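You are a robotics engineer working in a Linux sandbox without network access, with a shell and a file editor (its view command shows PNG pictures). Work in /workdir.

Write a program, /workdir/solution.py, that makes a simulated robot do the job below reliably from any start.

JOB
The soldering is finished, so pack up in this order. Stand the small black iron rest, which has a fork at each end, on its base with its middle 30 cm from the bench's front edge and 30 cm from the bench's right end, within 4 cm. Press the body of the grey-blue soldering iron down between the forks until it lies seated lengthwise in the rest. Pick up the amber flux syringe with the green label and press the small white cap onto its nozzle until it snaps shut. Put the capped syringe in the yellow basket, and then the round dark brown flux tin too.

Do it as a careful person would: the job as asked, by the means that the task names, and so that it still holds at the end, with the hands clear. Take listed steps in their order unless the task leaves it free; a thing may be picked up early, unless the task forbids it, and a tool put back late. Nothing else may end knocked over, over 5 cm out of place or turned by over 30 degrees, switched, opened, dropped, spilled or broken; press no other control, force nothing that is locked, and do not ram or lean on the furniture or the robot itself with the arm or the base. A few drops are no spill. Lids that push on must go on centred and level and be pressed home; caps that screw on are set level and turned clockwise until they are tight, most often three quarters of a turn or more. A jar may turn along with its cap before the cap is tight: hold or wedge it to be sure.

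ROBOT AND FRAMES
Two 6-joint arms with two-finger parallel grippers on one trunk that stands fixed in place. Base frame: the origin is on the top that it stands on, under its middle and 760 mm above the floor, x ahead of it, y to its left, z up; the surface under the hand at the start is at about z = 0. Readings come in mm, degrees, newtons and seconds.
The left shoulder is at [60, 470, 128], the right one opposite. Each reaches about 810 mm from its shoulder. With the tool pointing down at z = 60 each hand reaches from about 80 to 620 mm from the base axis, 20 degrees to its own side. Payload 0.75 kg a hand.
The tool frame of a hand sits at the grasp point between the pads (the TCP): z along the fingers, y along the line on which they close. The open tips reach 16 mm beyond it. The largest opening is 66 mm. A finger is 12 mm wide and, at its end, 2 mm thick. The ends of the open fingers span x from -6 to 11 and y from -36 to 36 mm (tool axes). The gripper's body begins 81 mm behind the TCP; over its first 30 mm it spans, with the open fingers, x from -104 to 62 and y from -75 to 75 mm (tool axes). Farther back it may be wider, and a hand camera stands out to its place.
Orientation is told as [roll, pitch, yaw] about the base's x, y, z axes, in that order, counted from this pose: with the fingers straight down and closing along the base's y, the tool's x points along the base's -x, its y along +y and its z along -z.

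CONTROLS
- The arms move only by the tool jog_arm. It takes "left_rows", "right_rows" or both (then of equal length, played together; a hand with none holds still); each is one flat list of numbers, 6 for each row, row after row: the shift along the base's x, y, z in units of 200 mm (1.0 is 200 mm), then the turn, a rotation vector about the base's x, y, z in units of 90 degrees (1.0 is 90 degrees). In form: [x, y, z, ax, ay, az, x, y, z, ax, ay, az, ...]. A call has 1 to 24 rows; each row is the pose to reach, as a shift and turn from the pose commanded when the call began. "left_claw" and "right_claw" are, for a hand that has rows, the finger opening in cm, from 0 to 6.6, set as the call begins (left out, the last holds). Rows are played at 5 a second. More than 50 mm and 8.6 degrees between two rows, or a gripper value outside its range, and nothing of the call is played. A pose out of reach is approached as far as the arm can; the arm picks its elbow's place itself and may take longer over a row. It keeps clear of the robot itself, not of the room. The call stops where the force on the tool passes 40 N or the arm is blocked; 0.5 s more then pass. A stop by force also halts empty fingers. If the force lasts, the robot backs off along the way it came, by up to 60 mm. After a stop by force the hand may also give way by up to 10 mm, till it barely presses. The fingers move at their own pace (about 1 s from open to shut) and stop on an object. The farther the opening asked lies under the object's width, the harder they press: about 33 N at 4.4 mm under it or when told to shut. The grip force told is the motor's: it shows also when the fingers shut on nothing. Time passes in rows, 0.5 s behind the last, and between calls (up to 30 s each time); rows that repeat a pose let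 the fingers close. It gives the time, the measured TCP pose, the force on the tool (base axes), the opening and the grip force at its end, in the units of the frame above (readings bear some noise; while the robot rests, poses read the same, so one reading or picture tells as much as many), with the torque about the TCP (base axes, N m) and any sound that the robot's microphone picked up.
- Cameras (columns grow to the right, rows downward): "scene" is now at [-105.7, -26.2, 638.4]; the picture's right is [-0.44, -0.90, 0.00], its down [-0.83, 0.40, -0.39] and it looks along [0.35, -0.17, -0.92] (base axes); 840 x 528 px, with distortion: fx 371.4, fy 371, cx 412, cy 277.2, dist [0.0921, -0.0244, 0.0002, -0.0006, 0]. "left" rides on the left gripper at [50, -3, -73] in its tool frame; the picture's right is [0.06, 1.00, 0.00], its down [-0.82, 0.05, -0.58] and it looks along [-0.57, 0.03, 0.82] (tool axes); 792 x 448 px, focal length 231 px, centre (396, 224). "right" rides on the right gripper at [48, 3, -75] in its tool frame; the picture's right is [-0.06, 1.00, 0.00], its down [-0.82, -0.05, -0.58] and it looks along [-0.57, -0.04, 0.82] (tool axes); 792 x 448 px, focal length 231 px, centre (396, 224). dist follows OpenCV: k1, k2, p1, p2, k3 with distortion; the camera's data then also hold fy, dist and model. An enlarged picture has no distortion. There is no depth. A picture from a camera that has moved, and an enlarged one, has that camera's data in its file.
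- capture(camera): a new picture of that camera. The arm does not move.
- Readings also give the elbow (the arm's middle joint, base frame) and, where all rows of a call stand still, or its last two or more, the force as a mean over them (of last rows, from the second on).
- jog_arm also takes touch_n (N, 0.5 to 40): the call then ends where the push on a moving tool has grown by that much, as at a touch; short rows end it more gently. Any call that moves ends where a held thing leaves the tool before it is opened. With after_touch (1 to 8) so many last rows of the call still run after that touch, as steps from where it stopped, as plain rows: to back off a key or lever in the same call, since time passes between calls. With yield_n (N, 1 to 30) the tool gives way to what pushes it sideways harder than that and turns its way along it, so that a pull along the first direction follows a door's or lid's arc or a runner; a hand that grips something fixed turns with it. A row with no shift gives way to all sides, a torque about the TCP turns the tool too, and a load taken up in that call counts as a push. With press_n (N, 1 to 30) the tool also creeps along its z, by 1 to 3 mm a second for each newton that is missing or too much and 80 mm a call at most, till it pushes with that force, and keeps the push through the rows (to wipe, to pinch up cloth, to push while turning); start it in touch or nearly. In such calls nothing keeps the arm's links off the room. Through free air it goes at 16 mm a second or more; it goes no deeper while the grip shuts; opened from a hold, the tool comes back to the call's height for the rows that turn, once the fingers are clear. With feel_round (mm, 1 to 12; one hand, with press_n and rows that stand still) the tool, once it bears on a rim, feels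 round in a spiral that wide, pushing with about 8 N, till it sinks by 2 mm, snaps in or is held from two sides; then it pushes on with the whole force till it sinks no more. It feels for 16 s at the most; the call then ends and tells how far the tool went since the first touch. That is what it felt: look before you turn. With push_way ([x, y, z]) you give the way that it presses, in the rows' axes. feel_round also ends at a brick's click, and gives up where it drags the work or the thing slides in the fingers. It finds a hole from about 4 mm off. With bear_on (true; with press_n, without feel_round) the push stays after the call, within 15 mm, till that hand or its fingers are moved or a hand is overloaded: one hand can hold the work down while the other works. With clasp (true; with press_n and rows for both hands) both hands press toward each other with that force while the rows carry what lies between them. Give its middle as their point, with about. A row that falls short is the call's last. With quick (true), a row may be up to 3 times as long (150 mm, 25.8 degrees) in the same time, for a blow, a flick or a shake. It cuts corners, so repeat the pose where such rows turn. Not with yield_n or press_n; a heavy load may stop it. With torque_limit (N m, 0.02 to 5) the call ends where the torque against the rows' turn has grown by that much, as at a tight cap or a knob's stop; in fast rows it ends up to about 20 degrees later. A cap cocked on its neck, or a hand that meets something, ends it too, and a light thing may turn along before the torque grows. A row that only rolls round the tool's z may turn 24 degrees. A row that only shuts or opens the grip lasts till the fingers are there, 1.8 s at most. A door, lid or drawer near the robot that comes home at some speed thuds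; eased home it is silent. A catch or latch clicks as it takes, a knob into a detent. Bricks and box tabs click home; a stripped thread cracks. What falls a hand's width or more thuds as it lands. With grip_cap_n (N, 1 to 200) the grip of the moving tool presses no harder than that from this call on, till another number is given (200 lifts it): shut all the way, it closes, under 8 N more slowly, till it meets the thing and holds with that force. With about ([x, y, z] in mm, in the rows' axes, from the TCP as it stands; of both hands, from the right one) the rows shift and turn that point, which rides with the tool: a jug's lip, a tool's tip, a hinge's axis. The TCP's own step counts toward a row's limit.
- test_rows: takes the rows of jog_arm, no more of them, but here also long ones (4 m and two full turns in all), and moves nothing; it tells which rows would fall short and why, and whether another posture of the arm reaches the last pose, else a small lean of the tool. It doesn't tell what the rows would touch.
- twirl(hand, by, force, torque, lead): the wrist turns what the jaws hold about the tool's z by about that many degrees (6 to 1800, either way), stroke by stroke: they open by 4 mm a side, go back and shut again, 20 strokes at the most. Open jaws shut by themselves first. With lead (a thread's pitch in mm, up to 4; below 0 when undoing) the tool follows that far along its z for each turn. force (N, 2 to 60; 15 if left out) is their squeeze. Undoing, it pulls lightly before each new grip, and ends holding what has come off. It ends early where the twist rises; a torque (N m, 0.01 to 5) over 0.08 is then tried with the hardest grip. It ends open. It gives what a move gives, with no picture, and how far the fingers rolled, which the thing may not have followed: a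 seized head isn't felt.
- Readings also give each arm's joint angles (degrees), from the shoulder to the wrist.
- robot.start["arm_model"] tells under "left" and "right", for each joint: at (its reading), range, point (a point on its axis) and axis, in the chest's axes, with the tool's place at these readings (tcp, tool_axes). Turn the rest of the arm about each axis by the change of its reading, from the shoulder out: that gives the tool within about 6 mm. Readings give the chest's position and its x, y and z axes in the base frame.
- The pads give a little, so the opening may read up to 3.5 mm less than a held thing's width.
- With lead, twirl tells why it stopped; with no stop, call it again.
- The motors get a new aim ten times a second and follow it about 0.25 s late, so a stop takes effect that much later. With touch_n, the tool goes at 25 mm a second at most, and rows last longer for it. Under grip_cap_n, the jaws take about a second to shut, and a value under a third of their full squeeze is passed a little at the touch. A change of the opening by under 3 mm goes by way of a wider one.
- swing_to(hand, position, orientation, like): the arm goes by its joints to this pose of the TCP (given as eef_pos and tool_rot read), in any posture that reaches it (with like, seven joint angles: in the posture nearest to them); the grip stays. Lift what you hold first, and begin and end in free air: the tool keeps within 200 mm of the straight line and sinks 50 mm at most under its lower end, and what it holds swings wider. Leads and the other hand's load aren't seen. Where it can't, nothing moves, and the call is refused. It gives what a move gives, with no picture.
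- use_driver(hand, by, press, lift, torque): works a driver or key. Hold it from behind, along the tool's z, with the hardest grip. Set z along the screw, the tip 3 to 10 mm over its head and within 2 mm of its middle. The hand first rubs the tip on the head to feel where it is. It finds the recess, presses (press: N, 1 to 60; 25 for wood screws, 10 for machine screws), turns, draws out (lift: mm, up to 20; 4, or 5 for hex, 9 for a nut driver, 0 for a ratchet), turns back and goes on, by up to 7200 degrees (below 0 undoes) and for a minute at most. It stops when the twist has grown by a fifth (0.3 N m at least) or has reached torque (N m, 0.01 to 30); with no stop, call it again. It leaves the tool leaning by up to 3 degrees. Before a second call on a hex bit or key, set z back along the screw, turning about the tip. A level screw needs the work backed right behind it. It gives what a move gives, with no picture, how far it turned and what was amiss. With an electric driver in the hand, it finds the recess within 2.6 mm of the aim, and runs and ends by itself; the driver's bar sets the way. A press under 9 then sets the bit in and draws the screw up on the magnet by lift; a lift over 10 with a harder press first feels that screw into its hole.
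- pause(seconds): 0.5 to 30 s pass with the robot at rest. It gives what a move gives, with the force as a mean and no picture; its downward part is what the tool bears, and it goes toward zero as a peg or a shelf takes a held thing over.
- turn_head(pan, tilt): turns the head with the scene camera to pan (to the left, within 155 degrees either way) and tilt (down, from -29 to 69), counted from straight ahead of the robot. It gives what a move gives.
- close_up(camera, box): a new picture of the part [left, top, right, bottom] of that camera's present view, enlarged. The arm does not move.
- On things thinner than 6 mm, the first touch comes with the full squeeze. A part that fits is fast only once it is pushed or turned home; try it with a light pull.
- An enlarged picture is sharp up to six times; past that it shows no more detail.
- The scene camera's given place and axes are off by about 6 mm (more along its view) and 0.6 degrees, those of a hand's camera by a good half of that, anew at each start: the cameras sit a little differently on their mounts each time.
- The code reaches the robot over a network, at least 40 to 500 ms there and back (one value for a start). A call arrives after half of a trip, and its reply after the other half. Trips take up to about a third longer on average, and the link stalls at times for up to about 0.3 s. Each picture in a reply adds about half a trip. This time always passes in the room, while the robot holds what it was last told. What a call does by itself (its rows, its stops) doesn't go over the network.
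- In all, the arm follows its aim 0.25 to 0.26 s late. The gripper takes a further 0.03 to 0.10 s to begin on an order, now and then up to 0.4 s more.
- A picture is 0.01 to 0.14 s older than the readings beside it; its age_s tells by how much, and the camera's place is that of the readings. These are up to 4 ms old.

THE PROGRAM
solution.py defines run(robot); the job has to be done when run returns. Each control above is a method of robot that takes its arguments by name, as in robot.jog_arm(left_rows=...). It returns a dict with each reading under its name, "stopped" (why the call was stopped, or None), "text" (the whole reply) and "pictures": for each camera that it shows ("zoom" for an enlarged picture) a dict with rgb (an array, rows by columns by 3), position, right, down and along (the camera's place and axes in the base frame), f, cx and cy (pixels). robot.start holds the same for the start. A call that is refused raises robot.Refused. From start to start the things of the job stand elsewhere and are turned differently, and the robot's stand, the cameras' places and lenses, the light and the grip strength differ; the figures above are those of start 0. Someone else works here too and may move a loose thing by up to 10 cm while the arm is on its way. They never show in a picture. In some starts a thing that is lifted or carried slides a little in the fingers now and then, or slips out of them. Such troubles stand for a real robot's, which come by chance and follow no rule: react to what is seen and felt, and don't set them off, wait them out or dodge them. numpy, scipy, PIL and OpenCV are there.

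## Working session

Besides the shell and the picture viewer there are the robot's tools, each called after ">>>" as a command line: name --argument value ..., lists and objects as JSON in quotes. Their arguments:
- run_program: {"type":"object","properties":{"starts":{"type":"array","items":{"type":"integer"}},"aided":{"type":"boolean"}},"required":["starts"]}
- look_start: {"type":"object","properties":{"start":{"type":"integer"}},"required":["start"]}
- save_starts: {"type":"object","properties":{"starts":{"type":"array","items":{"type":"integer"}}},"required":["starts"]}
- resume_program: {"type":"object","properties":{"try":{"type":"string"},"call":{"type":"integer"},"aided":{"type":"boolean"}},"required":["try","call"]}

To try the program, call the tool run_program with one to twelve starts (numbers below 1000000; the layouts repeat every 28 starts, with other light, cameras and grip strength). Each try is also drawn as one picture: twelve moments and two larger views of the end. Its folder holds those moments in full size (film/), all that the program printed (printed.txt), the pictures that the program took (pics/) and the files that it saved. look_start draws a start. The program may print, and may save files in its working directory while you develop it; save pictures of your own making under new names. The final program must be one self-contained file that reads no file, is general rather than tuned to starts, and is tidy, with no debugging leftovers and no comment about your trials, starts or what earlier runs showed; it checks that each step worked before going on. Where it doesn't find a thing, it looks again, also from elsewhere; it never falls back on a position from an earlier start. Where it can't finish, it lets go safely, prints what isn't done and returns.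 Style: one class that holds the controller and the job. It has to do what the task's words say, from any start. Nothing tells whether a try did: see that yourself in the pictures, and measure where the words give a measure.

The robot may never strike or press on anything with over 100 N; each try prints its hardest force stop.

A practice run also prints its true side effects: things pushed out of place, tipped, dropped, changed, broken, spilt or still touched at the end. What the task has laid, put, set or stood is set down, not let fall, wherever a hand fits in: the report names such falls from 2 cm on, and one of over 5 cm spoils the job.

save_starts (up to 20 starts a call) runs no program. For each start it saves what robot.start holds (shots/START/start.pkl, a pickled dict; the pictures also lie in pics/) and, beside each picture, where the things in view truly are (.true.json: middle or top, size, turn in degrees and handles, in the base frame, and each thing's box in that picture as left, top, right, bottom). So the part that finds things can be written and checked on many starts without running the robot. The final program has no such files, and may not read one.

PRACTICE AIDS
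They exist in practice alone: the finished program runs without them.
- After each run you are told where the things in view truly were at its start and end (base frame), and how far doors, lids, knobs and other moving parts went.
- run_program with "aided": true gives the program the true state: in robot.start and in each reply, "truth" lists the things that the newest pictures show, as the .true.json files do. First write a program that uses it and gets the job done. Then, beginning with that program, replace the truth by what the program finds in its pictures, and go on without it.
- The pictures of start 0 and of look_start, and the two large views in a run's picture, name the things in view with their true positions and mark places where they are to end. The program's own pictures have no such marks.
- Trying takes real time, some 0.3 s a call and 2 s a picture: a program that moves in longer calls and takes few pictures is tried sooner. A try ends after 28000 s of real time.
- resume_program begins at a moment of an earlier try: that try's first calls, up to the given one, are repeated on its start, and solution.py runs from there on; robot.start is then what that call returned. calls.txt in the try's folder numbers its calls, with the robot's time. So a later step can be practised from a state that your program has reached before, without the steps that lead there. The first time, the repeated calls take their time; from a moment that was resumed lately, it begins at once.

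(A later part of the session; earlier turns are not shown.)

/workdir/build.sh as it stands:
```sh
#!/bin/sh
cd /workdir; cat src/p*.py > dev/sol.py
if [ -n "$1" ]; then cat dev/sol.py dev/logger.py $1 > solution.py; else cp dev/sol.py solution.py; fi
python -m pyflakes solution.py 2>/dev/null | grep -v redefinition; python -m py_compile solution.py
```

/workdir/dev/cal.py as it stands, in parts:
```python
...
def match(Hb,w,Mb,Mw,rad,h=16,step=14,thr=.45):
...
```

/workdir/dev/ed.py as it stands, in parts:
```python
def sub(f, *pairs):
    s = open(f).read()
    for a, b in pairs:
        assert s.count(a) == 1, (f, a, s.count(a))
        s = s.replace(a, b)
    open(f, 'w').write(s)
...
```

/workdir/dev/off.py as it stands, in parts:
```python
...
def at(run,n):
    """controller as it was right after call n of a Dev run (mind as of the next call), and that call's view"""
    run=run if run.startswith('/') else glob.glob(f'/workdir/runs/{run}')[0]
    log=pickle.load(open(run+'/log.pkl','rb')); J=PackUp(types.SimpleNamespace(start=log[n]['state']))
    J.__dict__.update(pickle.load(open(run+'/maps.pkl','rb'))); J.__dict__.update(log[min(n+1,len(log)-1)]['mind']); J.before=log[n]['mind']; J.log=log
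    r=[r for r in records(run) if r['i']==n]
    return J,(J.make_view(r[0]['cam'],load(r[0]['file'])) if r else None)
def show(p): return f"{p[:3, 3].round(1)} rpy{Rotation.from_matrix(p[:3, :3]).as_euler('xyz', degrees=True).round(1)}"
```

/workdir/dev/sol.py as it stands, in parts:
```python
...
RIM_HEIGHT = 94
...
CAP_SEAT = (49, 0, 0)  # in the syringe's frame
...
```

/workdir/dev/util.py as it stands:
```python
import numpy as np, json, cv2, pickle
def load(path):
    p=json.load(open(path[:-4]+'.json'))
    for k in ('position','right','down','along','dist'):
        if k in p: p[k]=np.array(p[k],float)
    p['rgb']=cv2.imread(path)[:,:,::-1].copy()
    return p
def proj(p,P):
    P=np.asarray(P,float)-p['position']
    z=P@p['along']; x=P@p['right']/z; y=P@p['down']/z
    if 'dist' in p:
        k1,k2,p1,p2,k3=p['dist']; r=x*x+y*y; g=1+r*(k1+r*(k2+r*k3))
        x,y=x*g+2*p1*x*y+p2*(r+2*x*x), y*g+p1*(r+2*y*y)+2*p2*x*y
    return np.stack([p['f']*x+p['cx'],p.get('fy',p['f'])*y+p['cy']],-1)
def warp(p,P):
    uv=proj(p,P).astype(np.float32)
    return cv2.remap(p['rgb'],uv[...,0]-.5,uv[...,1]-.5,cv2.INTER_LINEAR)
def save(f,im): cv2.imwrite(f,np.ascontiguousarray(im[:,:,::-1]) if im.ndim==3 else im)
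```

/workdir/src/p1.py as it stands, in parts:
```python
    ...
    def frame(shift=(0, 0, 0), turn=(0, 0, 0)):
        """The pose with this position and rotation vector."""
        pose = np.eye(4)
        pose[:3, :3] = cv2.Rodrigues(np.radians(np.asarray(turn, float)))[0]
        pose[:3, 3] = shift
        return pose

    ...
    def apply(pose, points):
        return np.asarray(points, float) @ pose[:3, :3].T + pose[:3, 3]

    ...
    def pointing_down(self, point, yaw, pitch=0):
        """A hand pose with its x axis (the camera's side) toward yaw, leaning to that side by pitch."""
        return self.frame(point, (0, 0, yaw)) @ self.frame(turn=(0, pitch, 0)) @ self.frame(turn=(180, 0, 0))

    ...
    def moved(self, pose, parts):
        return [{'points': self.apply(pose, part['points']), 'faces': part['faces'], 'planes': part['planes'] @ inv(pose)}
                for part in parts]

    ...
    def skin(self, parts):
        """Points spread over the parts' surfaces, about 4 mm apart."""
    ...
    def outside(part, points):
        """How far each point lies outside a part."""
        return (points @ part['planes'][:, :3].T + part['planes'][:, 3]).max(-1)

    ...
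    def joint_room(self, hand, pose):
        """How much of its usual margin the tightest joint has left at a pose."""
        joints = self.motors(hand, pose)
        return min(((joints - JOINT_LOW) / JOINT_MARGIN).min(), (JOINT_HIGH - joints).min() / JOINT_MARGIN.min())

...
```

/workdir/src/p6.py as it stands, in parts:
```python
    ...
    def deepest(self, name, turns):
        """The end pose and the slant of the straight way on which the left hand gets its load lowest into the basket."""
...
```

```bash
cd /workdir && cat src/p6*.py src/p7*.py; cat dev/off.py dev/ed.py dev/d.sh
```

```text
    # ------------------------------------------------------------------ the rest and the iron

    def survey(self):
        """Calibrate the cameras and find the bench and the things on it."""
        self.calibrate_head()
        self.corner = self.find_corner()
        for name in LOOKS:
            self.find(name)
        self.require('basket' in self.places, 'the basket cannot be found')
        self.bare = self.map_bare()
        self.pile, _ = self.map_basket([self.basket_from_head()])
        self.calibrate('left')
        self.pile, self.yellow = self.map_basket(self.look_into_basket())
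        self.park('left')
        self.calibrate('right')
        self.surveyed = True

    def basket_from_head(self):
        return self.close_up(self.look_round(*SEARCH_VIEWS[0]), self.apply(self.places['basket'], (0, 0, PILE_HEIGHT)), 150)

    def look_into_basket(self):
        """Views of the basket from the head and from the left hand."""
        self.park('left')
        view = self.basket_from_head()
        self.travel('left', self.pointing_down(self.places['basket'][:3, 3] + (-20, 110, PILE_HEIGHT + 70), 105, 20))
        return [view, self.look('left')]

    def calibrate(self, hand):
        for yaw in (0, 40, -40):
            if not self.arm_error[hand].any():
                self.travel(hand, self.pointing_down(SHOULDER[hand] + (40, 230 * SIDE[hand], 20), yaw - 90 * SIDE[hand]))
                self.calibrate_hand(self.capture(hand))
        self.require(self.arm_error[hand].any(), f'the {hand} camera cannot be calibrated')

    def rest_placed(self):
        return 'rest' in self.places and norm(self.places['rest'][:3, 3] - self.apply(self.corner, REST_GOAL)) < 30

    def seated(self):
        if 'rest' not in self.places or 'iron' not in self.places:
            return False
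        iron = inv(self.places['rest']) @ self.places['iron']
        return (abs(self.step_to(self.frame(IRON_SEAT), iron)) < (15, 3.5, 4, 10, 4, 4)).all()

    def place_rest(self):
        """Stand the rest at its place, turned so that the iron in it will keep away from the other things."""
        if self.seated():
            self.take('right', 'iron', self.grips('iron'))
            self.lay_aside('right')
        self.take('right', 'rest', self.grips('rest'))
        others, stations = self.obstacles('rest', 'iron', *SIDE), self.stations('right', 'rest', {})
        both = self.shapes['rest'] + self.moved(self.frame(IRON_SEAT), self.shapes['iron'])
        goals = [self.frame(self.apply(self.corner, np.add(REST_GOAL, (*shift, 0))), (0, 0, self.heading(self.held('right', 'rest')) + turn))
                 for shift in sorted(product((0, -15, 15), repeat=2), key=norm) for turn in TURNS]
        goals.sort(key=lambda goal: -self.gap(goal, both, others))
        goal = self.easiest((goal, stations(self.aim('right', 'rest', goal))) for goal in goals)
        self.require(goal is not None, 'there is no room for the rest at its place')
        self.set_down('right', 'rest', goal)
        self.let_go('right', 'rest')
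        self.require(self.rest_placed(), 'the rest has missed its place')

    def seat_iron(self):
        """Line the iron up over the forks and press it down between them."""
        seat = self.places['rest'] @ self.frame(IRON_SEAT)
        self.take('right', 'iron', [grip for grip in self.grips('iron') if self.joint_room('right', seat @ grip) > 0.4])

        def over_seat(height):
            return self.aim('right', 'iron', self.places['rest'] @ self.frame(IRON_SEAT), height)

        self.travel('right', over_seat(30))
        for height in (18, 13):
            view = self.look('right')
            self.check_load('iron', view)
            self.require(abs(self.held('right', 'iron')[2, 0]) < 0.2, 'the iron has pivoted in the fingers')
            self.remeasure('rest', view)
            self.settle('right', over_seat(height))
        self.slide('right', over_seat(-1), 4)
        self.require(self.pose('right')[2, 3] < over_seat(7)[2, 3], 'the iron has not gone between the forks')
        self.press('right', 14)
        self.require(self.pose('right')[2, 3] < over_seat(4)[2, 3], 'the iron has not gone down')
        self.let_go('right', 'iron')
        self.require(self.seated(), 'the iron is not seated')

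    # ------------------------------------------------------------------ the cap

    def syringe_grips(self):
        """The left hand takes the syringe near its nozzle and aslant, so that its flange can be set down first."""
        return [self.pointing_down((22, 0, -4.5), 0, 30)]

    def stand_syringe(self):
        """Stand the held syringe where the right hand can come from above; give that hand's yaw for it."""
        holder, capper = self.hand_shape(WIDTH['syringe'], self.loads['left']), self.hand_shape(OPENING['cap'], {})
        round_holder, round_capper = self.obstacles('left'), self.obstacles(*SIDE)

        def options():
            for spot, yaw in product(self.spots(25, self.pose('left')), TURNS):
                goal = self.standing(spot, yaw)
                holding = self.aim('left', 'syringe', goal)
                facing = self.heading(holding @ self.frame(turn=(0, -90, 0)))
                above = self.pointing_down(self.apply(goal, CAP_SEAT), facing)
                yield (goal, facing), [('left', holding, holder, round_holder), ('left', self.raised(holding, CARRY), holder, round_holder),
                                       ('right', above, capper, round_capper)]

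        plan = self.easiest(self.nearest_first(options()))
        self.require(plan, 'there is no room to stand the syringe')
        self.set_down('left', 'syringe', plan[0])
        return plan[1]

    def stand_cap(self):
        """Turn a cap that has tumbled back onto its open end: take it leaning one way, and set it down leaning the other."""
        self.cap_fell |= 'cap' in self.dropped
        self.make_handy('right', 'cap', self.grips('cap', [0]))
        grips = [self.pointing_down((0, 0, 0), yaw, pitch) @ self.frame((0, 0, 2.5)) for yaw, pitch in ((90, -35), (270, 45))]
        while self.rolls['cap']:
            self.take('right', 'cap', grips)
            self.loads['right']['cap'] = self.loads['right']['cap'] @ self.frame(turn=(80, 0, 0))
            self.roll_shape('cap', -90)
            self.lay_aside('right')

    def measure_over_nozzle(self):
        """Measure the syringe from both hands, and then the cap over it, with each view made to agree with the syringe."""
        parts, screens = self.shapes['syringe'], self.scenery('syringe')
        views = [self.close_up(self.look(hand), self.apply(self.held('left', 'syringe'), CAP_SEAT), 32) for hand in SIDE]
        syringe, _ = self.fit(parts, self.held('left', 'syringe'), views, (4, 4, 4, 0, 2, 0), screens)
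        for view in views:
            seen, quality = self.fit(parts, syringe, [view], (1.5, 1.5, 1.5, 0, 0, 0), screens)
            self.require(quality > 0.4, 'the nozzle is not seen')
            view['pose'] = syringe @ inv(seen) @ view['pose']
        self.loads['left']['syringe'] = inv(self.pose('left')) @ syringe
        cap, quality = self.fit(self.shapes['cap'], self.held('right', 'cap'), views, (2, 2, 2, 0, 0, 0), self.scenery('cap'))
        self.require(quality > 0.4, 'the cap is not seen over the nozzle')
        self.loads['right']['cap'] = inv(self.pose('right')) @ cap

    def cap_syringe(self):
        """Press the cap onto the standing syringe; its ends look alike, so one that fell and does not snap is upside down."""
        self.make_handy('left', 'syringe', self.syringe_grips())
        self.stand_cap()
        self.take('right', 'cap', self.grips('cap', [0]))
        self.park('right')
        self.take('left', 'syringe', self.syringe_grips())
        yaw = self.stand_syringe()

        def over_nozzle(height):
            seat = self.apply(self.held('left', 'syringe'), CAP_SEAT)
            return self.pointing_down(seat + (0, 0, height), yaw) @ self.frame(-self.loads['right']['cap'][:3, 3])

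        self.travel('right', over_nozzle(30))
        self.look('right')
        yaw -= next((turn for turn in TURNS[:9] if self.in_reach('right', over_nozzle(-7) @ self.frame(turn=(0, 0, turn)))), 0)
        self.settle('right', over_nozzle(30), 5)
        self.cap_sound = None
        for _ in range(2 if self.cap_fell else 4):
            self.settle('right', over_nozzle(10), 2)
            self.measure_over_nozzle()
            self.settle('right', over_nozzle(4), 1.2)
            self.slide('right', over_nozzle(-0.5), 3)
            self.feel('right', 14, feel_round=4)
            self.capped = self.cap_sound == 'snap'
            if self.capped:
                break
        if self.cap_fell and not self.capped:
            self.roll_shape('cap', 180)
        self.require(self.capped, 'the cap has not snapped on')
        self.loads['right'].clear()
        self.shapes['syringe'][5:] = self.moved(self.frame(CAP_SEAT, (0, 90, 0)), self.shapes['cap'])
        self.set_claw('right', OPENING['cap'])
        self.back_off('right', self.raised(self.pose('right'), HOVER))
        self.park('right')

    # ------------------------------------------------------------------ the basket

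    def remeasure_basket(self, views):
        pose, quality = self.fit(self.shapes['basket'], self.places['basket'], views, (3, 3, 0, 0, 0, 1.5), self.scenery('basket'))
        self.require(quality > NEAR_FIT['basket'], 'the basket is not where it was')
        self.places['basket'] = pose

    def relief(self, way, points, margin):
        """How high balls round the points reach along a way's z axis, on a grid of 2 mm about that axis."""
        points, relief = self.apply(inv(way), points), np.full((300, 300), -np.inf)
        points = points[norm(points, axis=1) < 290]
        np.maximum.at(relief, tuple(np.round(points[:, :2] / 2 + 150).astype(int).T), points[:, 2])
        reach = margin // 2
        ball = margin ** 2 - 4 * np.square(np.mgrid[-reach:reach + 1, -reach:reach + 1]).sum(0)
        return grey_dilation(relief, footprint=ball >= 0, structure=np.sqrt(ball.clip(0)))

    def deepest(self, name, turns):
        """The end pose and the slant of the straight way on which the left hand gets its load lowest into the basket."""
        basket, load = self.places['basket'], self.loads['left'][name]
        walls = np.vstack([self.skin(self.shapes['hollow']), self.skin(self.shapes['basket'])])
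        walls = walls[(walls[:, 2] < 85) | (self.outside(self.shapes['hollow'][0], walls) > 0.1)]
        walls = self.apply(basket, np.vstack([walls, *(self.apply(pose, self.skin(self.shapes[thing])) for thing, pose in self.stowed.items())]))
        skin = self.skin(self.hand_shape(self.opening('left') + RELEASE, self.loads['left']))
        best = (RIM_HEIGHT, None)
        for slant in (0, -15, 15, -30, 30):
            way = basket @ self.frame(turn=(slant, 0, 0))
            relief = np.maximum(self.relief(way, walls, WALL_GAP), self.relief(way, self.apply(basket, self.pile), PILE_GAP))
            cells = np.argwhere(relief > -np.inf)
            ends = np.column_stack([2 * (cells - 150), grey_dilation(relief, 9)[tuple(cells.T)]])
            ends = self.apply(self.frame(turn=(slant, 0, 0)), ends)
            cells = cells[(self.outside(self.shapes['hollow'][0], ends) < 0) & (ends[:, 2] < RIM_HEIGHT)]
            for turn in turns if len(cells) else ():
                points = self.apply(inv(way) @ self.frame(basket[:3, 3]) @ turn, skin[self.apply(turn, skin)[:, 2] < PILE_HEIGHT])
                covered = (cells @ (300, 1))[:, None] + np.round(points[:, :2] / 2).astype(int) @ (300, 1)
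                spots = self.apply(way, np.column_stack([2 * (cells - 150), (relief.take(covered) - points[:, 2]).max(1)]))
                costs = abs(self.apply(inv(basket), spots + (turn @ load)[:3, 3])) @ (0.12, 0.4, 1)
                pose = self.frame(spots[costs.argmin()]) @ turn
                if costs.min() < best[0] and self.joint_room('left', self.entrance(pose, slant)) > 0.6:
                    best = (costs.min(), (pose, slant))
        self.require(best[1], f'there is no room for the {name} in the basket')
        return best[1]

    def entrance(self, pose, slant, share=1.0):
        """The pose that lies this share of a slanting way out of the basket."""
        direction = (self.places['basket'] @ self.frame(turn=(slant, 0, 0)))[:3, 2]
        return self.frame(direction * share * PILE_HEIGHT / direction[2]) @ pose

    def stow(self, name):
        """Lower the left hand's load into the basket, keeping off what lies there, and let go."""
        turns = [self.pointing_down((0, 0, 0), yaw, pitch) @ self.frame(turn=(roll, 0, 0))
                 for yaw, pitch, roll in product(range(0, 360, 15), range(-20, 21, 10), (0, -12, 12))]
        middle = self.frame(self.apply(self.places['basket'], (0, 0, RIM_HEIGHT / 2)))
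        turns = [turn for turn in turns if self.joint_room('left', middle @ turn) > 1]
        pose, slant = self.deepest(name, turns)
        self.travel('left', self.entrance(pose, slant))
        view = self.look('left')
        self.check_load(name, view)
        self.remeasure_basket([view, self.basket_from_head()])
        pose, slant = self.deepest(name, [turn for turn in turns if norm(self.step_to(pose, turn)[3:]) < 25])
        self.travel('left', self.entrance(pose, slant))
        for share in (0.85, 0.35, 0.1):
            self.settle('left', self.entrance(pose, slant, share), 2.5)
        self.slide('left', pose, 4)
        self.stowed[name] = inv(self.places['basket']) @ self.held('left', name)
        self.loads['left'].clear()
        self.set_claw('left', self.opening('left') + RELEASE)
        self.back_off('left', self.entrance(pose, slant))
        self.set_claw('left', 66)

    def check_stowed(self, name):
        """See that more of the basket's inside is covered than before, and measure how the syringe has come to lie."""
        views, before = self.look_into_basket(), self.yellow
        if name == 'syringe':
            self.stowed[name] = self.find_stowed_syringe(views)
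        _, self.yellow = self.map_basket(views)
        self.require(self.yellow < before - 150, f'the {name} is not seen in the basket')
        self.park('left')

    def stow_syringe(self):
        if not self.loads['left']:
            self.take('left', 'syringe', self.syringe_grips())
        self.stow('syringe')
        self.check_stowed('syringe')

    def stow_tin(self):
        """Stow the tin pinched like a coin; fingers that span its diameter do not fit into the basket."""
        if not self.loads['left']:
            self.take('right', 'tin', self.grips('tin'))
            self.hand_over('tin', [self.frame(turn=(0, 0, self.heading(inv(self.loads['right']['tin'])) + yaw))
                                   @ self.frame((13, 0, 0), (0, -90, 0)) @ self.frame(turn=(0, 0, roll))
                                   for yaw in (0, 180) for roll in (90, -90)], TIN_THICKNESS)
        self.stow('tin')
        self.check_stowed('tin')

    # ------------------------------------------------------------------ the job as a whole

    def shed(self, hand):
        """Free the fingers of a load that has slipped; note if it has fallen into the basket, or may have landed on end."""
        name, grip = self.loads[hand].popitem()
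        pose = self.pose(hand) @ grip
        in_basket = inv(self.places['basket']) @ pose
        if self.outside(self.shapes['hollow'][0], np.r_[in_basket[:2, 3], RIM_HEIGHT]) < 0:
            self.stowed[name] = in_basket
        elif name == 'syringe' and pose[2, 0] > 0.9:
            self.places[name] = self.standing(self.apply(pose, (-40, 0, 0)), self.heading(pose @ self.frame(turn=(0, 90, 0))))
        self.dropped.add(name)
        self.set_claw(hand, self.gripped[hand] + RELEASE)
        self.retreat.setdefault(hand, self.raised(self.pose(hand), HOVER))

    def withdraw(self):
        """Back off, lay down the loads but for a pinched tin, and take the hands out of the way."""
        for hand in SIDE:
            if self.slipped(hand):
                self.shed(hand)
            if hand in self.retreat:
                self.back_off(hand, self.retreat[hand])
        for hand in sorted(SIDE, key=lambda hand: len(self.loads[hand])):
            if 'tin' not in self.loads[hand] or self.opening(hand) > 2 * TIN_THICKNESS:
                self.lay_aside(hand)
            self.park(hand)

    def look_again(self):
        """Find anew whatever is not held, the topmost first; a thing that turns up on the bench is no longer stowed."""
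        self.withdraw()
        basket = self.places['basket']
        if self.find('basket') and abs(self.heading(inv(basket) @ self.places['basket'])) > 90:
            self.places['basket'] = self.places['basket'] @ self.frame(turn=(0, 0, 180))
        if self.capped and self.cap_sound != 'snap':
            self.capped = False
            self.dropped.add('cap')
            del self.shapes['syringe'][5:]
        known = set().union(*self.loads.values(), ['cap'] if self.capped else [])
        expected = {name: self.places.pop(name, None) for name in ('iron', 'rest', 'syringe', 'tin', 'cap') if name not in known}
        if expected['iron'] is None and expected['rest'] is not None:
            expected['iron'] = expected['rest'] @ self.frame(IRON_SEAT)
        for name in sorted(expected, key=lambda name: name not in self.dropped):
            if self.confirm(name, expected[name], 0.6) or self.find(name) or self.confirm(name, expected[name], 0):
                self.stowed.pop(name, None)

    def give_up(self):
        """Lay down whatever is still held, and take the hands away."""
        try:
            self.withdraw()
            for hand, name in [(hand, name) for hand in SIDE for name in self.loads[hand]]:
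                self.feel(hand, 2, push_way=[0, 0, -1])
                self.let_go(hand, name)
        except Exception as trouble:
            print(f'Trouble while letting go: {trouble}')

    def run(self):
        """Do the steps in order; after any trouble, and at the end, look again and take up what is not done."""
        steps = (('placing the rest', self.place_rest, lambda: self.rest_placed() and 'rest' not in self.dropped),
                 ('seating the iron', self.seat_iron, lambda: self.seated() and 'iron' not in self.dropped),
                 ('capping the syringe', self.cap_syringe, lambda: self.capped),
                 ('stowing the syringe', self.stow_syringe, lambda: 'syringe' in self.stowed),
                 ('stowing the tin', self.stow_tin, lambda: 'tin' in self.stowed))
        for _ in range(ROUNDS):
            try:
                if self.surveyed:
                    self.look_again()
                else:
                    self.survey()
                if all(done() for _, _, done in steps):
                    return
                for _, step, done in steps:
                    if not done():
                        step()
            except Exception as trouble:
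                print(f'Looking again, because {trouble}')
        if self.surveyed:
            self.give_up()
        print('Not done:', ', '.join(words for words, _, done in steps if not done()) or 'the last check')


def run(robot):
    PackUp(robot).run()
import sys,glob,time,pickle,types; sys.path.insert(0,'/workdir/dev')
from util import load,save
from sol import *
np.set_printoptions(suppress=True,linewidth=200,precision=2)
def records(run):
    log=[l for l in pickle.load(open(run+'/log.pkl','rb'))]
    out=[]; F={c:iter(sorted(glob.glob(f'{run}/pics/*_{c}.png'),key=lambda f:int(f.split('/')[-1].split('_')[0]))) for c in ('scene','left','right','zoom')}
    for i,l in enumerate(log):
        if i==0 and not glob.glob(run+'/pics/000_*'): continue
        for c in l['pics']:
            out.append(dict(l,i=i,file=next(F[c],None),cam=c if c!='zoom' else l['kw']['camera'],zoom=c=='zoom'))
    return out
def view(J,r):
    J.state.update(r['state']); return J.make_view(r['cam'],load(r['file']))
def boot(run,n=5):
    R=records(run)
    J=PackUp(types.SimpleNamespace(start=R[0]['state']))
    S=[r for r in R if r['cam']=='scene' and not r['zoom']]
    S=S[1:6] if len(S)>5 else ([S[0]]*2+S[1:])[-5:]
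    it=iter(S); J.look_round=lambda *a: view(J,next(it))
    J.calibrate_head(); del J.look_round
    return J,R
def draw(J,v,items,pad=25,size=None):
    im=v['rgb'].astype(np.uint8).copy()
    P=[J.project(v,J.outline(p,T,v,v.get('screens',[]))[0]) for p,T in items]; A=np.vstack(P+[J.project(v,items[0][1][:3,3])[None]])
    lo=np.clip(A.min(0)-pad,0,np.array(im.shape[1::-1])-20).astype(int); hi=np.maximum(A.max(0)+pad,lo+20).astype(int)
    im=im[lo[1]:hi[1],lo[0]:hi[0]]; size=size or 380; s=size/max(im.shape[:2]); im=cv2.resize(im,None,fx=s,fy=s,interpolation=cv2.INTER_CUBIC)
    for p,c in zip(P,[(0,255,0),(255,0,255),(0,255,255),(255,0,0)]):
        for u,w in (p-lo+.5)*s-.5: cv2.circle(im,(int(round(u)),int(round(w))),1,c,-1)
    o=np.zeros((size,size,3),np.uint8); o[:im.shape[0],:im.shape[1]]=im[:size,:size]; return o
def tile(ims,cols=4,f='pics/a.jpg'):
    ims=list(ims)+[ims[0]*0]*(-len(ims)%cols); save(f,np.vstack([np.hstack(ims[i:i+cols]) for i in range(0,len(ims),cols)]))
def at(run,n):
    """controller as it was right after call n of a Dev run (mind as of the next call), and that call's view"""
    run=run if run.startswith('/') else glob.glob(f'/workdir/runs/{run}')[0]
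    log=pickle.load(open(run+'/log.pkl','rb')); J=PackUp(types.SimpleNamespace(start=log[n]['state']))
    J.__dict__.update(pickle.load(open(run+'/maps.pkl','rb'))); J.__dict__.update(log[min(n+1,len(log)-1)]['mind']); J.before=log[n]['mind']; J.log=log
    r=[r for r in records(run) if r['i']==n]
    return J,(J.make_view(r[0]['cam'],load(r[0]['file'])) if r else None)
def show(p): return f"{p[:3, 3].round(1)} rpy{Rotation.from_matrix(p[:3, :3]).as_euler('xyz', degrees=True).round(1)}"
def sub(f, *pairs):
    s = open(f).read()
    for a, b in pairs:
        assert s.count(a) == 1, (f, a, s.count(a))
        s = s.replace(a, b)
    open(f, 'w').write(s)
def method(f, name, text):
    """replace a whole method (with its decorator) by text"""
    import re
    s = open(f).read()
    m = re.search(r'(    @staticmethod\n)?    def ' + name + r'\(.*?\n(?=\n    (def |@|# -)|\Z|\n\Z|\n\ndef )', s, re.S)
    assert m, name
    text = text.strip('\n')
    s = s[:m.start()] + (text + '\n' + s[m.end():] if text else s[m.end() + 1:])
    open(f, 'w').write(s)
#!/bin/sh
# d.sh run from to [grep -v pattern]
awk -F'[][ ]' -v a=$2 -v b=$3 '$2>=a && $2<=b' /workdir/runs/$1/dev.txt | grep -v -E "${4:-zzzz}" | sed -E 's/ +/ /g; s/\[ /[/g; s/\.( |\])/\1/g; s/\.0([], ])/\1/g' | cut -c1-${W:-200}
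```

```bash
cd /workdir && cat dev/logger.py dev/full.py dev/v.py; ls runs | tail -30; ls runs/031_start96
```

```text
import pickle, time, traceback
np.set_printoptions(suppress=True, precision=1, linewidth=200)
TRUE = {'rest': 'soldering iron rest', 'iron': 'cordless soldering iron', 'syringe': 'flux syringe', 'tin': 'burnt flux tin', 'basket': 'yellow basket', 'cap': 'syringe cap'}


def show(p):
    return f"{p[:3, 3]} rpy{Rotation.from_matrix(p[:3, :3]).as_euler('xyz', degrees=True)}"


class Dev(PackUp):
    verbose = True

    def __init__(self, robot):
        self.log, self.truth, self.n = [], {}, 0
        super().__init__(robot)
        self.note(robot.start, 'start', {})

    def note(self, r, name, kw):
        for t in r.get('truth') or []:
            self.truth[t['name']] = t
        self.log.append(dict(name=name, kw=kw, state={k: v for k, v in self.state.items() if k not in ('pictures', 'truth', 'arm_model')}, truth=r.get('truth'),
                             pics={c: {k: v for k, v in p.items() if k != 'rgb'} for c, p in (r.get('pictures') or {}).items()},
                             mind=pickle.loads(pickle.dumps({k: getattr(self, k) for k in ('mount', 'arm_error', 'arm_covariance', 'loads', 'places', 'lead', 'capped', 'stowed', 'gripped', 'dropped', 'cap_sound', 'yellow', 'rolls', 'cap_fell')}))))

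    def say(self, *a):
        print(f'[{self.n} t{self.state["time"]:.0f}]', *a, file=open('dev.txt', 'a'))

    def call(self, control, **kw):
        r = super().call(control, **kw)
        self.n += 1
        self.note(r, control, kw)
        extra = [l for l in r['text'].split('\n') if l and not l.startswith(('time', 'left_', 'right_', 'chest', 'head', 'left joints', 'right joints', 'stops so far'))]
        if control not in ('capture', 'close_up', 'test_rows') and (extra or r['stopped']):
            self.say(control, 'TEXT', extra, r['stopped'])
        return r

    def slide(self, hand, end, *a, **k):
        start = self.pose(hand)
        r = super().slide(hand, end, *a, **k)
        if self.verbose:
            self.say('  slide', hand, self.step_to(start, end)[:3], 'left', self.step_to(self.pose(hand), end), 'F', self.state[hand + '_wrist_force'], k or '')
        return r

    def travel(self, hand, pose, *a, **k):
        super().travel(hand, pose, *a, **k)
        self.say('travel', hand, show(pose), 'q', self.solve(hand, pose).round(), 'left', self.step_to(self.pose(hand), pose))

    def set_claw(self, hand, opening, **k):
        super().set_claw(hand, opening, **k)
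        self.say('claw', hand, round(opening), '->', self.opening(hand), self.state[hand + '_grasp_force'], 'at', self.pose(hand)[:3, 3])

    def register(self, view):
        before = self.pose(view['camera'])
        super().register(view); r = view['placed']
        if not r or norm(self.step_to(before, self.pose(view['camera']))[:3]) > 3:
            self.say('  register', view['camera'], r, self.step_to(before, self.pose(view['camera'])))
        return r

    fits = ()

    def fit(self, parts, pose, views, spread, screens):
        r = super().fit(parts, pose, views, spread, screens)
        self.fits += (round(r[1], 2),)
        for name in ('cap', 'syringe'):
            if len(views) == 2 and parts is self.shapes[name] and 'cap' in self.loads['right'] and 'syringe' in self.loads['left']:
                self.tell(name, 'over nozzle', pose, r[0])
        return r

    def tell(self, name, what, before, after):
        t = self.truth.get(TRUE.get(name), {})
        mid = after is not None and self.apply(after, {'iron': (29.8, 0, 0), 'rest': (0, 0, 14), 'basket': (0, 0, 47)}.get(name, (0, 0, 0)))
        self.say('  fit', what, name + str(self.rolls[name] or ''), 'q', self.fits if len(self.fits) < 4 else (len(self.fits), self.fits[0], max(self.fits), max(self.fits[-3:])), *(('at', after[:3, 3].round()) if after is not None else ()),
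                 *(('moved', self.step_to(before, after)) if before is not None and after is not None else ()), *(('err', mid - t['centre'], 'tilt', t['tilt']) if t and after is not None else ()))
        self.fits = ()

    def remeasure(self, name, view):
        self.fits, before = (), self.places[name]
        try:
            super().remeasure(name, view)
        finally:
            self.tell(name, 'place', before, self.places[name])

    def remeasure_basket(self, views):
        self.fits, before = (), self.places['basket']
        try:
            super().remeasure_basket(views)
        finally:
            self.tell('basket', 'place', before, self.places['basket'])

    def measure_load(self, name, view):
        self.fits, before = (), self.held(view['camera'], name)
        r = super().measure_load(name, view)
        self.tell(name, 'load', before, self.held(view['camera'], name))
        return r

    def spot(self, name, view):
        self.fits = ()
        r = super().spot(name, view)
        if r or self.fits:
            self.tell(name, f'spot {r}', None, self.places.get(name))
        return r

    def confirm(self, name, pose, least):
        self.fits = ()
        r = super().confirm(name, pose, least)
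        if pose is not None:
          self.tell(name, f'confirm {r}', pose, self.places.get(name))
        return r

    def map_basket(self, views):
        r = super().map_basket(views)
        self.say('  yellow', len(views), r[1], len(r[0]))
        return r

    def deepest(self, name, turns):
        r = super().deepest(name, turns)
        self.say('  deepest', name, len(turns), r[1], show(r[0]), (r[0] @ self.loads['left'][name])[:3, 3])
        return r

    def find_stowed_syringe(self, *views):
        r = super().find_stowed_syringe(*views)
        self.say('  stowed syringe', show(self.places['basket'] @ r))
        return r

    def require(self, condition, trouble):
        if not condition:
            self.say('TROUBLE', trouble)
        super().require(condition, trouble)

    def restore(self, run, n):
        log = pickle.load(open(f'/workdir/runs/{run}/log.pkl', 'rb'))
        self.__dict__.update(pickle.load(open(f'/workdir/runs/{run}/maps.pkl', 'rb')))
        self.__dict__.update(log[min(n + 1, len(log) - 1)]['mind'])
        for name, roll in self.rolls.items():
            self.shapes[name] = self.moved(self.frame(turn=(roll, 0, 0)), self.shapes[name])
        if self.capped:
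            self.shapes['syringe'] += self.moved(self.frame(CAP_SEAT, (0, 90, 0)), self.shapes['cap'])
        self.state = {**log[n]['state'], **self.robot.start}
        self.surveyed = True

    def dump(self):
        pickle.dump(self.log, open('log.pkl', 'wb'))
        pickle.dump({k: getattr(self, k) for k in ('grain', 'wood', 'corner', 'bare', 'pile')}, open('maps.pkl', 'wb'))


def run(robot):
    J = Dev(robot)
    try:
        main(J)
    except Exception:
        J.say(traceback.format_exc()); print(traceback.format_exc().split('\n')[-2])
    J.dump()
    J.say('cpu', time.process_time())


def main(J):
    J.run()
from off import *
ims=[]
for a in sys.argv[2:]:
    run,ns=a.split(':')
    for n in map(int,ns.split(',')):
        J,v=at(run,n); print(run,n,v['camera'],J.opening('left'),J.opening('right'),J.state['right_grasp_force'])
        im=v['rgb'].astype(np.uint8); s=min(594/im.shape[1],336/im.shape[0]); im=cv2.resize(im,None,fx=s,fy=s,interpolation=cv2.INTER_AREA); o=np.zeros((336,594,3),np.uint8); o[:im.shape[0],:im.shape[1]]=im; ims.append(o)
tile(ims,int(sys.argv[1]))
028_start39
028_start47
028_start48
028_start50
028_start52
029_start84
029_start85
029_start86
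029_start87
029_start88
029_start89
029_start90
029_start91
029_start92
029_start93
029_start94
029_start95
030_start75
031_start100
031_start101
031_start102
031_start103
031_start104
031_start105
031_start106
031_start107
031_start96
031_start97
031_start98
031_start99
calls.txt
dev.txt
film
film.png
log.pkl
maps.pkl
pics
printed.txt
solution.py
```

```bash
cd /workdir && ./build.sh && grep -n -E "TROUBLE|snap" runs/031_start96/dev.txt | cut -c1-150 | head -5; cat > dev/t80.py <<'EOF'
from off import *
import re
for s in (96,97,99,104):
    run=f'031_start{s}'
    n=[int(re.match(r'\[(\d+)',l).group(1)) for l in open(f'runs/{run}/dev.txt') if 'no room for the syringe' in l][0]
    J,_=at(run,n-1)
    J.shapes['syringe'][5:] = J.moved(J.frame(CAP_SEAT, (0, 90, 0)), J.shapes['cap'])
    turns = [J.pointing_down((0, 0, 0), yaw, pitch) @ J.frame(turn=(roll, 0, 0)) for yaw, pitch, roll in product(range(0, 360, 15), range(-20, 21, 10), (0, -12, 12))]
    middle = J.frame(J.apply(J.places['basket'], (0, 0, RIM_HEIGHT / 2)))
    turns = [turn for turn in turns if J.joint_room('left', middle @ turn) > 1]
    w=J.skin(J.shapes['basket']); w=w[(w[:,2]<85)]; print(s,n,len(turns),'inside pts',((J.outside(J.shapes['hollow'][0],w)<-3)).sum())
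    try:
        t=time.time(); p,sl=J.deepest('syringe',turns); print(show(p),sl,(p@J.loads['left']['syringe'])[:3,3],time.time()-t)
    except RuntimeError as e: print(e)
EOF
python dev/t80.py; grep -n -A4 "'basket': \[" old/src_h/p1.py; grep -n "walls" old/src_h/p6.py
```

```text
94:[137 t270] jog_arm TEXT ['the right tool went since the first touch: [0.2, 0.1, -2.8]', 'heard: snap', 'stopped in row 6 (right hand): it sank and 
98:[142 t284] TROUBLE there is no room for the syringe in the basket
126:[183 t369] TROUBLE there is no room for the syringe in the basket
150:[220 t444] TROUBLE there is no room for the syringe in the basket
175:[256 t516] TROUBLE there is no room for the syringe in the basket
96 142 318 inside pts 396
there is no room for the syringe in the basket
97 155 317 inside pts 396
there is no room for the syringe in the basket
99 155 315 inside pts 396
there is no room for the syringe in the basket
104 154 317 inside pts 396
there is no room for the syringe in the basket
98:            'basket': [self.slab((0, 93, 33, 24), (86, 112, 58, 30)),
99-                       self.slab((86, 119.5, 66, 38), (RIM_HEIGHT, 119.5, 66, 38))],
100-        }
101-
102-    def roll_shape(self, name, roll):
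182:        walls = np.vstack([self.skin(self.shapes['hollow']), self.skin(self.shapes['basket'])])
183:        walls = walls[(walls[:, 2] < 85) | (self.outside(self.shapes['hollow'][0], walls) > 0.1)]
184:        walls = self.apply(basket, np.vstack([walls, *(self.apply(pose, self.skin(self.shapes[thing])) for thing, pose in self.stowed.items())]))
189:            relief = np.maximum(self.relief(way, walls, WALL_GAP), self.relief(way, self.apply(basket, self.pile), PILE_GAP))
```

```bash
cd /workdir && cat > dev/x.py <<'EOF'
from ed import *
sub('src/p6.py',("walls[(walls[:, 2] < 85) |","walls[(walls[:, 2] < RIM_HEIGHT - 10) |"))
EOF
python dev/x.py && ./build.sh && python dev/t80.py; for s in 96 97 98 99 100 101 102 103 104 105 106 107; do echo == $s; grep -E "TROUBLE|heard" runs/031_start$s/dev.txt | grep -v "no room for the syringe" | cut -c1-170 | head -12; done
```

```text
96 142 318 inside pts 396
[247.  154.7  73.4] rpy[-168.  -20. -165.] -30 [267.16 158.02  60.12] 11.29983115196228
97 155 317 inside pts 396
[246.4 149.6  72.9] rpy[-168.  -20. -165.] 30 [264.76 153.93  58.76] 11.666790246963501
99 155 315 inside pts 396
[246.6 102.2  72.9] rpy[-168.  -20. -165.] -30 [266.19 106.65  58.72] 11.42384386062622
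104 154 317 inside pts 396
[195.7 100.   73.8] rpy[-168.  -20. -165.] 30 [212.83 103.8   59.95] 10.126055479049683
== 96
[137 t270] jog_arm TEXT ['the right tool went since the first touch: [0.2, 0.1, -2.8]', 'heard: snap', 'stopped in row 6 (right hand): it sank and bears again, or is held
== 97
[40 t64] TROUBLE the rest is not where it was
[151 t304] jog_arm TEXT ['the right tool went since the first touch: [0.2, 0.3, -1.0]', 'heard: snap', 'stopped in row 6 (right hand): it sank and bears again, or is held
== 98
[135 t282] TROUBLE the left arm was stopped in row 8 (left hand): the held thing left the tool; the commanded pose is now the measured one
[218 t476] jog_arm TEXT ['the right tool went since the first touch: [1.6, 0.4, -3.4]', 'heard: snap', 'stopped in row 6 (right hand): it sank and bears again, or is held
[351 t799] TROUBLE the load of the left hand has slipped
[460 t1055] TROUBLE the left arm was stopped in row 8 (left hand): the held thing left the tool; the commanded pose is now the measured one
[488 t1124] TROUBLE the right arm was stopped in row 4 (right hand): the held thing left the tool; the commanded pose is now the measured one
[515 t1191] TROUBLE the right arm was stopped in row 4 (right hand): the held thing left the tool; the commanded pose is now the measured one
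== 99
[39 t48] TROUBLE the rest is not where it was
[149 t249] jog_arm TEXT ['heard: snap'] None
== 100
[136 t282] jog_arm TEXT ['the right tool went since the first touch: [0.1, -0.2, -2.3]', 'heard: snap', 'stopped in row 6 (right hand): it sank and bears again, or is hel
[256 t553] TROUBLE the left arm was stopped in row 8 (left hand): the held thing left the tool; the commanded pose is now the measured one
[402 t882] TROUBLE the load of the left hand has slipped
[435 t959] TROUBLE the load of the left hand has slipped
== 101
[161 t390] jog_arm TEXT ['the right tool went since the first touch: [-0.9, -0.1, -0.9]', 'heard: snap', 'stopped in row 6 (right hand): it sank and bears again, or is he
[168 t419] TROUBLE the left hand has no clear way
[549 t1323] TROUBLE the left arm was stopped in row 8 (left hand): the held thing left the tool; the commanded pose is now the measured one
[586 t1456] TROUBLE the right hand missed its grip
[627 t1627] TROUBLE the right hand missed its grip
== 102
[62 t93] TROUBLE the iron is not where it was
[100 t160] TROUBLE the iron cannot be found
[136 t211] TROUBLE the iron cannot be found
[172 t262] TROUBLE the iron cannot be found
[208 t313] TROUBLE the iron cannot be found
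[244 t364] TROUBLE the iron cannot be found
[280 t415] TROUBLE the iron cannot be found
[316 t466] TROUBLE the iron cannot be found
[353 t518] TROUBLE the iron cannot be found
[389 t570] TROUBLE the iron cannot be found
[425 t621] TROUBLE the iron cannot be found
[462 t672] TROUBLE the iron cannot be found
== 103
[71 t131] TROUBLE the iron has pivoted in the fingers
[103 t188] TROUBLE the iron is not where it was
[200 t394] jog_arm TEXT ['the right tool went since the first touch: [0.3, 0.1, -2.4]', 'heard: snap', 'stopped in row 6 (right hand): it sank and bears again, or is held
== 104
[149 t265] jog_arm TEXT ['the right tool went since the first touch: [0.2, 0.4, -2.1]', 'heard: snap', 'stopped in row 6 (right hand): it sank and bears again, or is held
== 105
[107 t184] TROUBLE the left arm was stopped in row 8 (left hand): the held thing left the tool; the commanded pose is now the measured one
[149 t264] TROUBLE the right arm was stopped in row 4 (right hand): the held thing left the tool; the commanded pose is now the measured one
[217 t392] TROUBLE the left arm was stopped in row 9 (left hand): the held thing left the tool; the commanded pose is now the measured one
[322 t607] jog_arm TEXT ['the right tool went since the first touch: [0.5, 0.4, -1.7]', 'heard: snap', 'stopped in row 6 (right hand): it sank and bears again, or is held
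[722 t1360] TROUBLE the left arm was stopped in row 8 (left hand): the held thing left the tool; the commanded pose is now the measured one
== 106
[134 t294] jog_arm TEXT ['the right tool went since the first touch: [0.2, -0.4, -1.1]', 'heard: snap', 'stopped in row 4 (right hand): it sank and bears again, or is hel
== 107
[152 t305] jog_arm TEXT ['heard: snap'] None
[157 t334] TROUBLE the right arm was stopped in row 5 (right hand): the force on the tool passed its limit at 40 N (the readings are from after the stop) (hand on the oth
[353 t762] TROUBLE the load of the left hand has slipped
```

```bash
cd /workdir && W=230 dev/d.sh 031_start107 128 175; grep -n "" runs/031_start107/calls.txt | sed -n 152,160p | cut -c1-200
```

```text
[128 t248] claw left 0 -> 15.6 33.2 at [120.4 -195.2 3.5]
[129 t250] slide left [0 0 22] left [0.5 -0.4 -0.2 -0.2 -0.3 0 ] F [-1.2, 0.6, -7.7] 
[130 t250] fit load syringe q (18, 0.66, 0.68, 0.61) at [123 -216 31] moved [1.4 0.1 0.2 -0.1 -0 0.1]
[135 t270] travel left [61.4 -198.7 86.7] rpy[179.9 -60.1 -135.2] q [76 49 58 65 56 89] left [0.5 0.8 -4.4 0.3 -0.2 0.3]
[136 t270] fit load syringe q (18, 0.63, 0.65, 0.59) at [66 -197 65] moved [0.7 -0.1 -4.2 -1.2 0.8 -0.3]
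[137 t274] slide left [-1.7 0.8 -14.7] left [-1.6 0.2 1.9 0 0.7 -0.3] F [2.3, -3.3, 4.1] 
[138 t276] slide left [-1.6 0.2 -7.1] left [1.4 -1.6 -2.2 -0.1 -0.6 0.1] F [-1.5, 5, 5.8] 
[144 t296] travel right [62.6 -191.9 120.3] rpy[-180 0 -135.4] q [89 -12 121 0 71 44] left [1.2 0.6 0.1 -0.1 -0.5 0.2]
[146 t299] slide right [3.5 1.3 -20.4] left [-0.7 -1.4 -0.3 -0.5 0.1 0.1] F [0, 1.1, 6.8] 
[150 t299] fit over nozzle syringe q (0.66,) at [63 -192 44] moved [0.7 0.6 -0.3 1 -1.1 -0 ]
[150 t299] fit over nozzle cap q (0.77, 0.74, 0.84) at [62 -193 107] moved [-0.8 -1.5 3.2 0 0 0 ]
[151 t303] slide right [-0.2 -0.3 -9.8] left [0 0.3 -0.3 0.4 -0.3 0.1] F [-0.3, 1.4, 7.7] 
[152 t305] jog_arm TEXT ['heard: snap'] None
[152 t305] slide right [0 0.4 -4.8] left [-0.4 0.1 -1.3 0.1 0.1 -0 ] F [0.1, 3.6, 17.8] 
[153 t322] jog_arm TEXT ['the right tool went since the first touch: [0.6, 1.1, -3.7]'] None
[155 t330] claw right 33 -> 16.8 0.1 at [61.9 -188.2 83.4]
[156 t333] slide right [0 0 45] left [1 3.5 16.2 3.1 -0.2 -0.1] F [1.2, -2.6, -25.5] 
[157 t334] jog_arm TEXT ['stopped in row 5 (right hand): the force on the tool passed its limit at 40 N (the readings are from after the stop) (hand on the other arm); the commanded pose is now the measured one'] stopped in row 5 
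[157 t334] TROUBLE the right arm was stopped in row 5 (right hand): the force on the tool passed its limit at 40 N (the readings are from after the stop) (hand on the other arm); the commanded pose is now the measured one
[158 t336] claw left 25 -> 25.4 0.1 at [54.3 -201.9 127.5]
[159 t339] slide left [7.1 3.2 -40.8] left [4.8 -0 -8 1 0.1 0.9] F [-5.7, 18.8, 1.1] 
[162 t348] travel right [230 -360 178.2] rpy[-180 0 -147] q [33 -29 124 0 85 -0] left [0.6 0.3 0.5 -0.5 0.1 0.3]
[165 t358] travel left [230 360 178.2] rpy[180 0 147] q [33 -29 124 -0 85 -0] left [-0.3 -0.5 -2.1 -0.6 -1.2 -0.1]
[167 t358] fit spot True basket q (4, 0.66, 0.66, 0.66) at [275 70 0]
[169 t358] fit confirm True syringe q (0.68,) at [62 -192 43] moved [4 10.7 0 -0 -0 0.9]
[171 t358] fit confirm True iron q (0.75,) at [246 -289 26] moved [0 -0 -0 -0 -0 0]
[173 t358] fit confirm True rest q (0.71,) at [239 -271 -0] moved [0.6 -0.6 0 -0 -0 0.4]
[175 t358] fit confirm True tin q (0.88,) at [20 -114 5] moved [-0 -0 0 0 0 0]
152:152 303.1 s jog_arm
153:153 305.2 s jog_arm
154:154 322.1 s jog_arm
155:155 323.8 s jog_arm
156:156 329.9 s jog_arm
157:157 332.6 s jog_arm
158:158 334.5 s jog_arm
159:159 336.4 s jog_arm
160:160 339.1 s jog_arm
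```

```bash
cd /workdir && W=200 dev/d.sh 031_start96 55 85;  echo; W=200 dev/d.sh 031_start96 143 175 | grep -E "iron|rest"; echo; W=200 dev/d.sh 031_start102 50 102
```

```text
[55 t93] claw right 28 -> 28.6 0.1 at [216 -190.3 7.3]
[56 t96] slide right [0 0 45] left [-1.2 -1.6 0.4 0.6 -0.1 -0.1] F [1.4, 1.5, -8.9] 
[57 t96] fit place rest q (0.66,) at [234 -219 1] moved [-0.4 -0.1 1 -0.3 -0 0.4]
[58 t98] claw right 33 -> 33.6 0 at [217.6 -188.1 52.7]
[59 t103] travel right [38.3 -223.2 48 ] rpy[-180 0 -70.6] q [95 -11 135 0 56 -14] left [0.4 1.7 -0.4 0.1 -0.6 -0.3]
[60 t103] fit place iron q (0.81,) at [40 -230 7] moved [-0.9 2 -1.3 -0.2 -0.1 0 ]
[61 t106] slide right [-1.3 3.7 -24.4] left [-0.1 0.6 0.1 0 -0.2 -0.2] F [0.2, 1.2, 6] 
[62 t106] fit place iron q (0.8,) at [40 -229 7] moved [-0 1 -0.6 -0.2 -0 -0 ]
[63 t109] slide right [-0.3 1.3 -22.2] left [-0.2 0 -0.1 -0.1 0.1 0.1] F [0.4, 0.9, 6.7] 
[64 t110] claw right 0 -> 19 33.2 at [37.6 -220.5 1.3]
[65 t113] slide right [0 0 22] left [1 -0.5 0.2 0 0 0.1] F [0.7, 3.1, -11.2] 
[66 t113] fit load iron q (18, 0.8, 0.8, 0.79) at [39 -228 28] moved [-0.2 0.9 -0.6 -0.1 1 -0.3]
[69 t121] travel right [242 -229.6 52.4] rpy[-178.9 0 -53.3] q [54 -3 125 -0 56 -73] left [1 -1 -0.9 -0.3 -0.9 0.1]
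[70 t121] fit load iron q (18, 0.83, 0.83, 0.79) at [246 -234 57] moved [-0.3 0.1 -0.7 0.3 0.5 0 ]
[70 t121] fit place rest q (0.78,) at [234 -218 -3] moved [-0.1 0.7 -3.8 0.3 -0.2 -0.7]
[71 t125] slide right [0.5 -1.3 -16.3] left [2.8 2.1 0.6 0.4 -0.6 -0.2] F [0.8, 0.1, 5.7] 
[72 t127] slide right [2.8 2.1 0.6] left [-0.6 -0.5 0.8 -0.1 -0 0 ] F [-6.6, -8.7, 0.5] 
[73 t129] slide right [-0.6 -0.5 0.8] left [-0.2 -0 0.3 0.2 0.1 -0.1] F [4.9, 7.2, -6.9] 
[74 t129] fit load iron q (18, 0.77, 0.77, 0.77) at [247 -236 41] moved [0.1 0 0.3 -0.5 -0.2 -0.1]
[74 t129] fit place rest q (0.66,) at [234 -218 -1] moved [0.3 -0.2 2.5 0.1 0.3 0.7]
[75 t133] slide right [0.2 0 -2.6] left [-0.7 -0.7 -0.6 -0.2 0.2 0.1] F [1.5, 2.5, 3.6] 
[76 t135] slide right [-0.7 -0.7 -0.6] left [0.9 1.4 0.2 0.2 -0.1 0.1] F [-0.5, -2.2, 1.6] 
[77 t137] slide right [0.9 1.4 0.2] left [-0.3 -1.5 0.2 0 -0.1 0.1] F [-7.2, -8, 0.3] 
[78 t139] slide right [-0.3 -1.5 0.2] left [-0.5 -0.8 1.3 -0.1 0.2 -0.2] F [7.7, 10.4, -3.8] 
[79 t141] slide right [-0.5 -0.8 -12.7] left [-1.8 -2.2 -4.6 -0.6 0.6 0.3] F [-1.2, -0.8, 14.5] 
[82 t147] claw right 33 -> 33 0 at [244.3 -227 24.3]
[83 t150] slide right [0 0 45] left [1.6 -0.1 3.7 0.2 -0.4 -0.3] F [0.5, 1.5, -8.9] 
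[84 t150] fit place iron q (0.58,) at [249 -236 27] moved [0.5 -3 -2 -0.1 0 0.7]
[85 t152] claw right 33 -> 33 0 at [243.1 -226.1 66.6]

[163 t336] fit confirm True iron q (0.79,) at [250 -239 27] moved [0.9 -2.3 -0 0 0 -0.6]
[165 t336] fit confirm True rest q (0.73,) at [235 -219 -1] moved [1 -0.3 -0 -0 0 -0.3]

[50 t70] slide right [0.9 0.5 -13.5] left [0.8 1.9 -1 -0.1 0.4 -0.2] F [1.8, 0.8, 4.9] 
[51 t72] slide right [0.8 1.9 -10 ] left [0.3 -0.3 -0.7 0 0.2 -0.1] F [-0.8, -0.7, 8.8] 
[54 t77] claw right 28 -> 28.6 0.1 at [214.7 -198.1 4.9]
[55 t80] slide right [0 0 45] left [-0.9 -3.4 -0.8 -0.4 -0.1 -0.5] F [0.8, 3.1, -8] 
[56 t80] fit place rest q (0.71,) at [239 -222 0] moved [-0.2 -0.2 -0 -0.1 0.1 0.2]
[57 t82] claw right 33 -> 33.6 0 at [216.1 -194 52.5]
[61 t93] travel right [72.2 -280.4 48.6] rpy[180 30 13.2] q [62 -8 139 23 72 -143] left [-0.2 0.4 -0.3 -0 0.2 0.3]
[62 t93] TROUBLE the iron is not where it was
[62 t93] fit place iron q (79, 0.04, 0.53, 0.47) at [54 -285 8] moved [0 0 0 0 0 0]
[63 t104] slide right [-1.2 0.1 0.1] left [1.1 1.7 1.5 0.6 -0.4 -0.1] F [-3.8, -7.6, -1] 
[64 t105] slide left [1.6 -3 -2.1] left [0.1 1.1 0.9 0 -0.1 -0.2] F [-1.2, 0.8, 4.1] 
[66 t114] travel right [230 -360 178.2] rpy[-180 0 -147] q [33 -29 124 0 85 -0] left [-1.5 -0.5 -0.6 1.2 -0.6 -0.9]
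[68 t114] fit spot True basket q (4, 0.63, 0.63, 0.63) at [275 121 0]
[70 t114] fit confirm False iron q (0.04,)
[78 t124] fit confirm False iron q (0.04,)
[80 t124] fit confirm True rest q (0.69,) at [239 -223 0] moved [0.2 -0.1 0 0 -0 -0.1]
[82 t124] fit confirm False syringe q (0.55,)
[84 t124] fit spot True syringe q (4, 0.79, 0.79, 0.69) at [122 -166 9]
[86 t124] fit confirm True tin q (0.77,) at [118 51 5] moved [0.1 0.1 0 0 0 0 ]
[88 t124] fit confirm True cap q (0.85,) at [222 -100 6] moved [-0 -0 0 0 0 0]
[89 t132] travel right [100 -170 180] rpy[180 0 -120] q [82 -10 107 0 83 22] left [-0.3 -1.2 1.3 -0.1 -0.1 0.3]
[91 t136] travel right [230 -360 178.2] rpy[-180 0 -147] q [33 -29 124 0 85 -0] left [0.6 1.9 -0.6 0.4 0.1 -0 ]
[92 t140] travel right [300 -170 180] rpy[180 0 -120] q [51 5 89 0 85 -9] left [-1.9 -2.8 1.6 -0.7 0 0.3]
[94 t144] travel right [230 -360 178.2] rpy[-180 0 -147] q [33 -29 124 0 85 -0] left [1.4 0.4 -0.4 0.3 -0.1 -0.5]
[95 t148] travel left [100 170 180] rpy[-180 0 120] q [82 -10 107 -0 83 22] left [0 1.7 1.7 0.5 0.6 -0 ]
[97 t153] travel left [230 360 178.2] rpy[180 0 147] q [33 -29 124 -0 85 -0] left [-0.6 -1.5 -0.5 -0.1 -0.6 0.1]
[98 t156] travel left [300 170 180] rpy[-180 0 120] q [51 5 89 -0 85 -9] left [-2.2 0.7 -1.1 0.1 0.3 -0.3]
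[100 t160] travel left [230 360 178.2] rpy[180 0 147] q [33 -29 124 -0 85 -0] left [1.5 0.4 0.7 -0.3 0.2 0.3]
[100 t160] TROUBLE the iron cannot be found
[101 t162] slide right [2.8 1.9 0.1] left [-0.7 -1 0.1 -0.3 0 0 ] F [-5.9, -1.9, -1.7] 
[102 t164] slide left [1.6 0.1 0.9] left [-0.6 -1.9 0.5 -0.3 -0.2 0.2] F [-7.4, 3.1, -5.7] 
```

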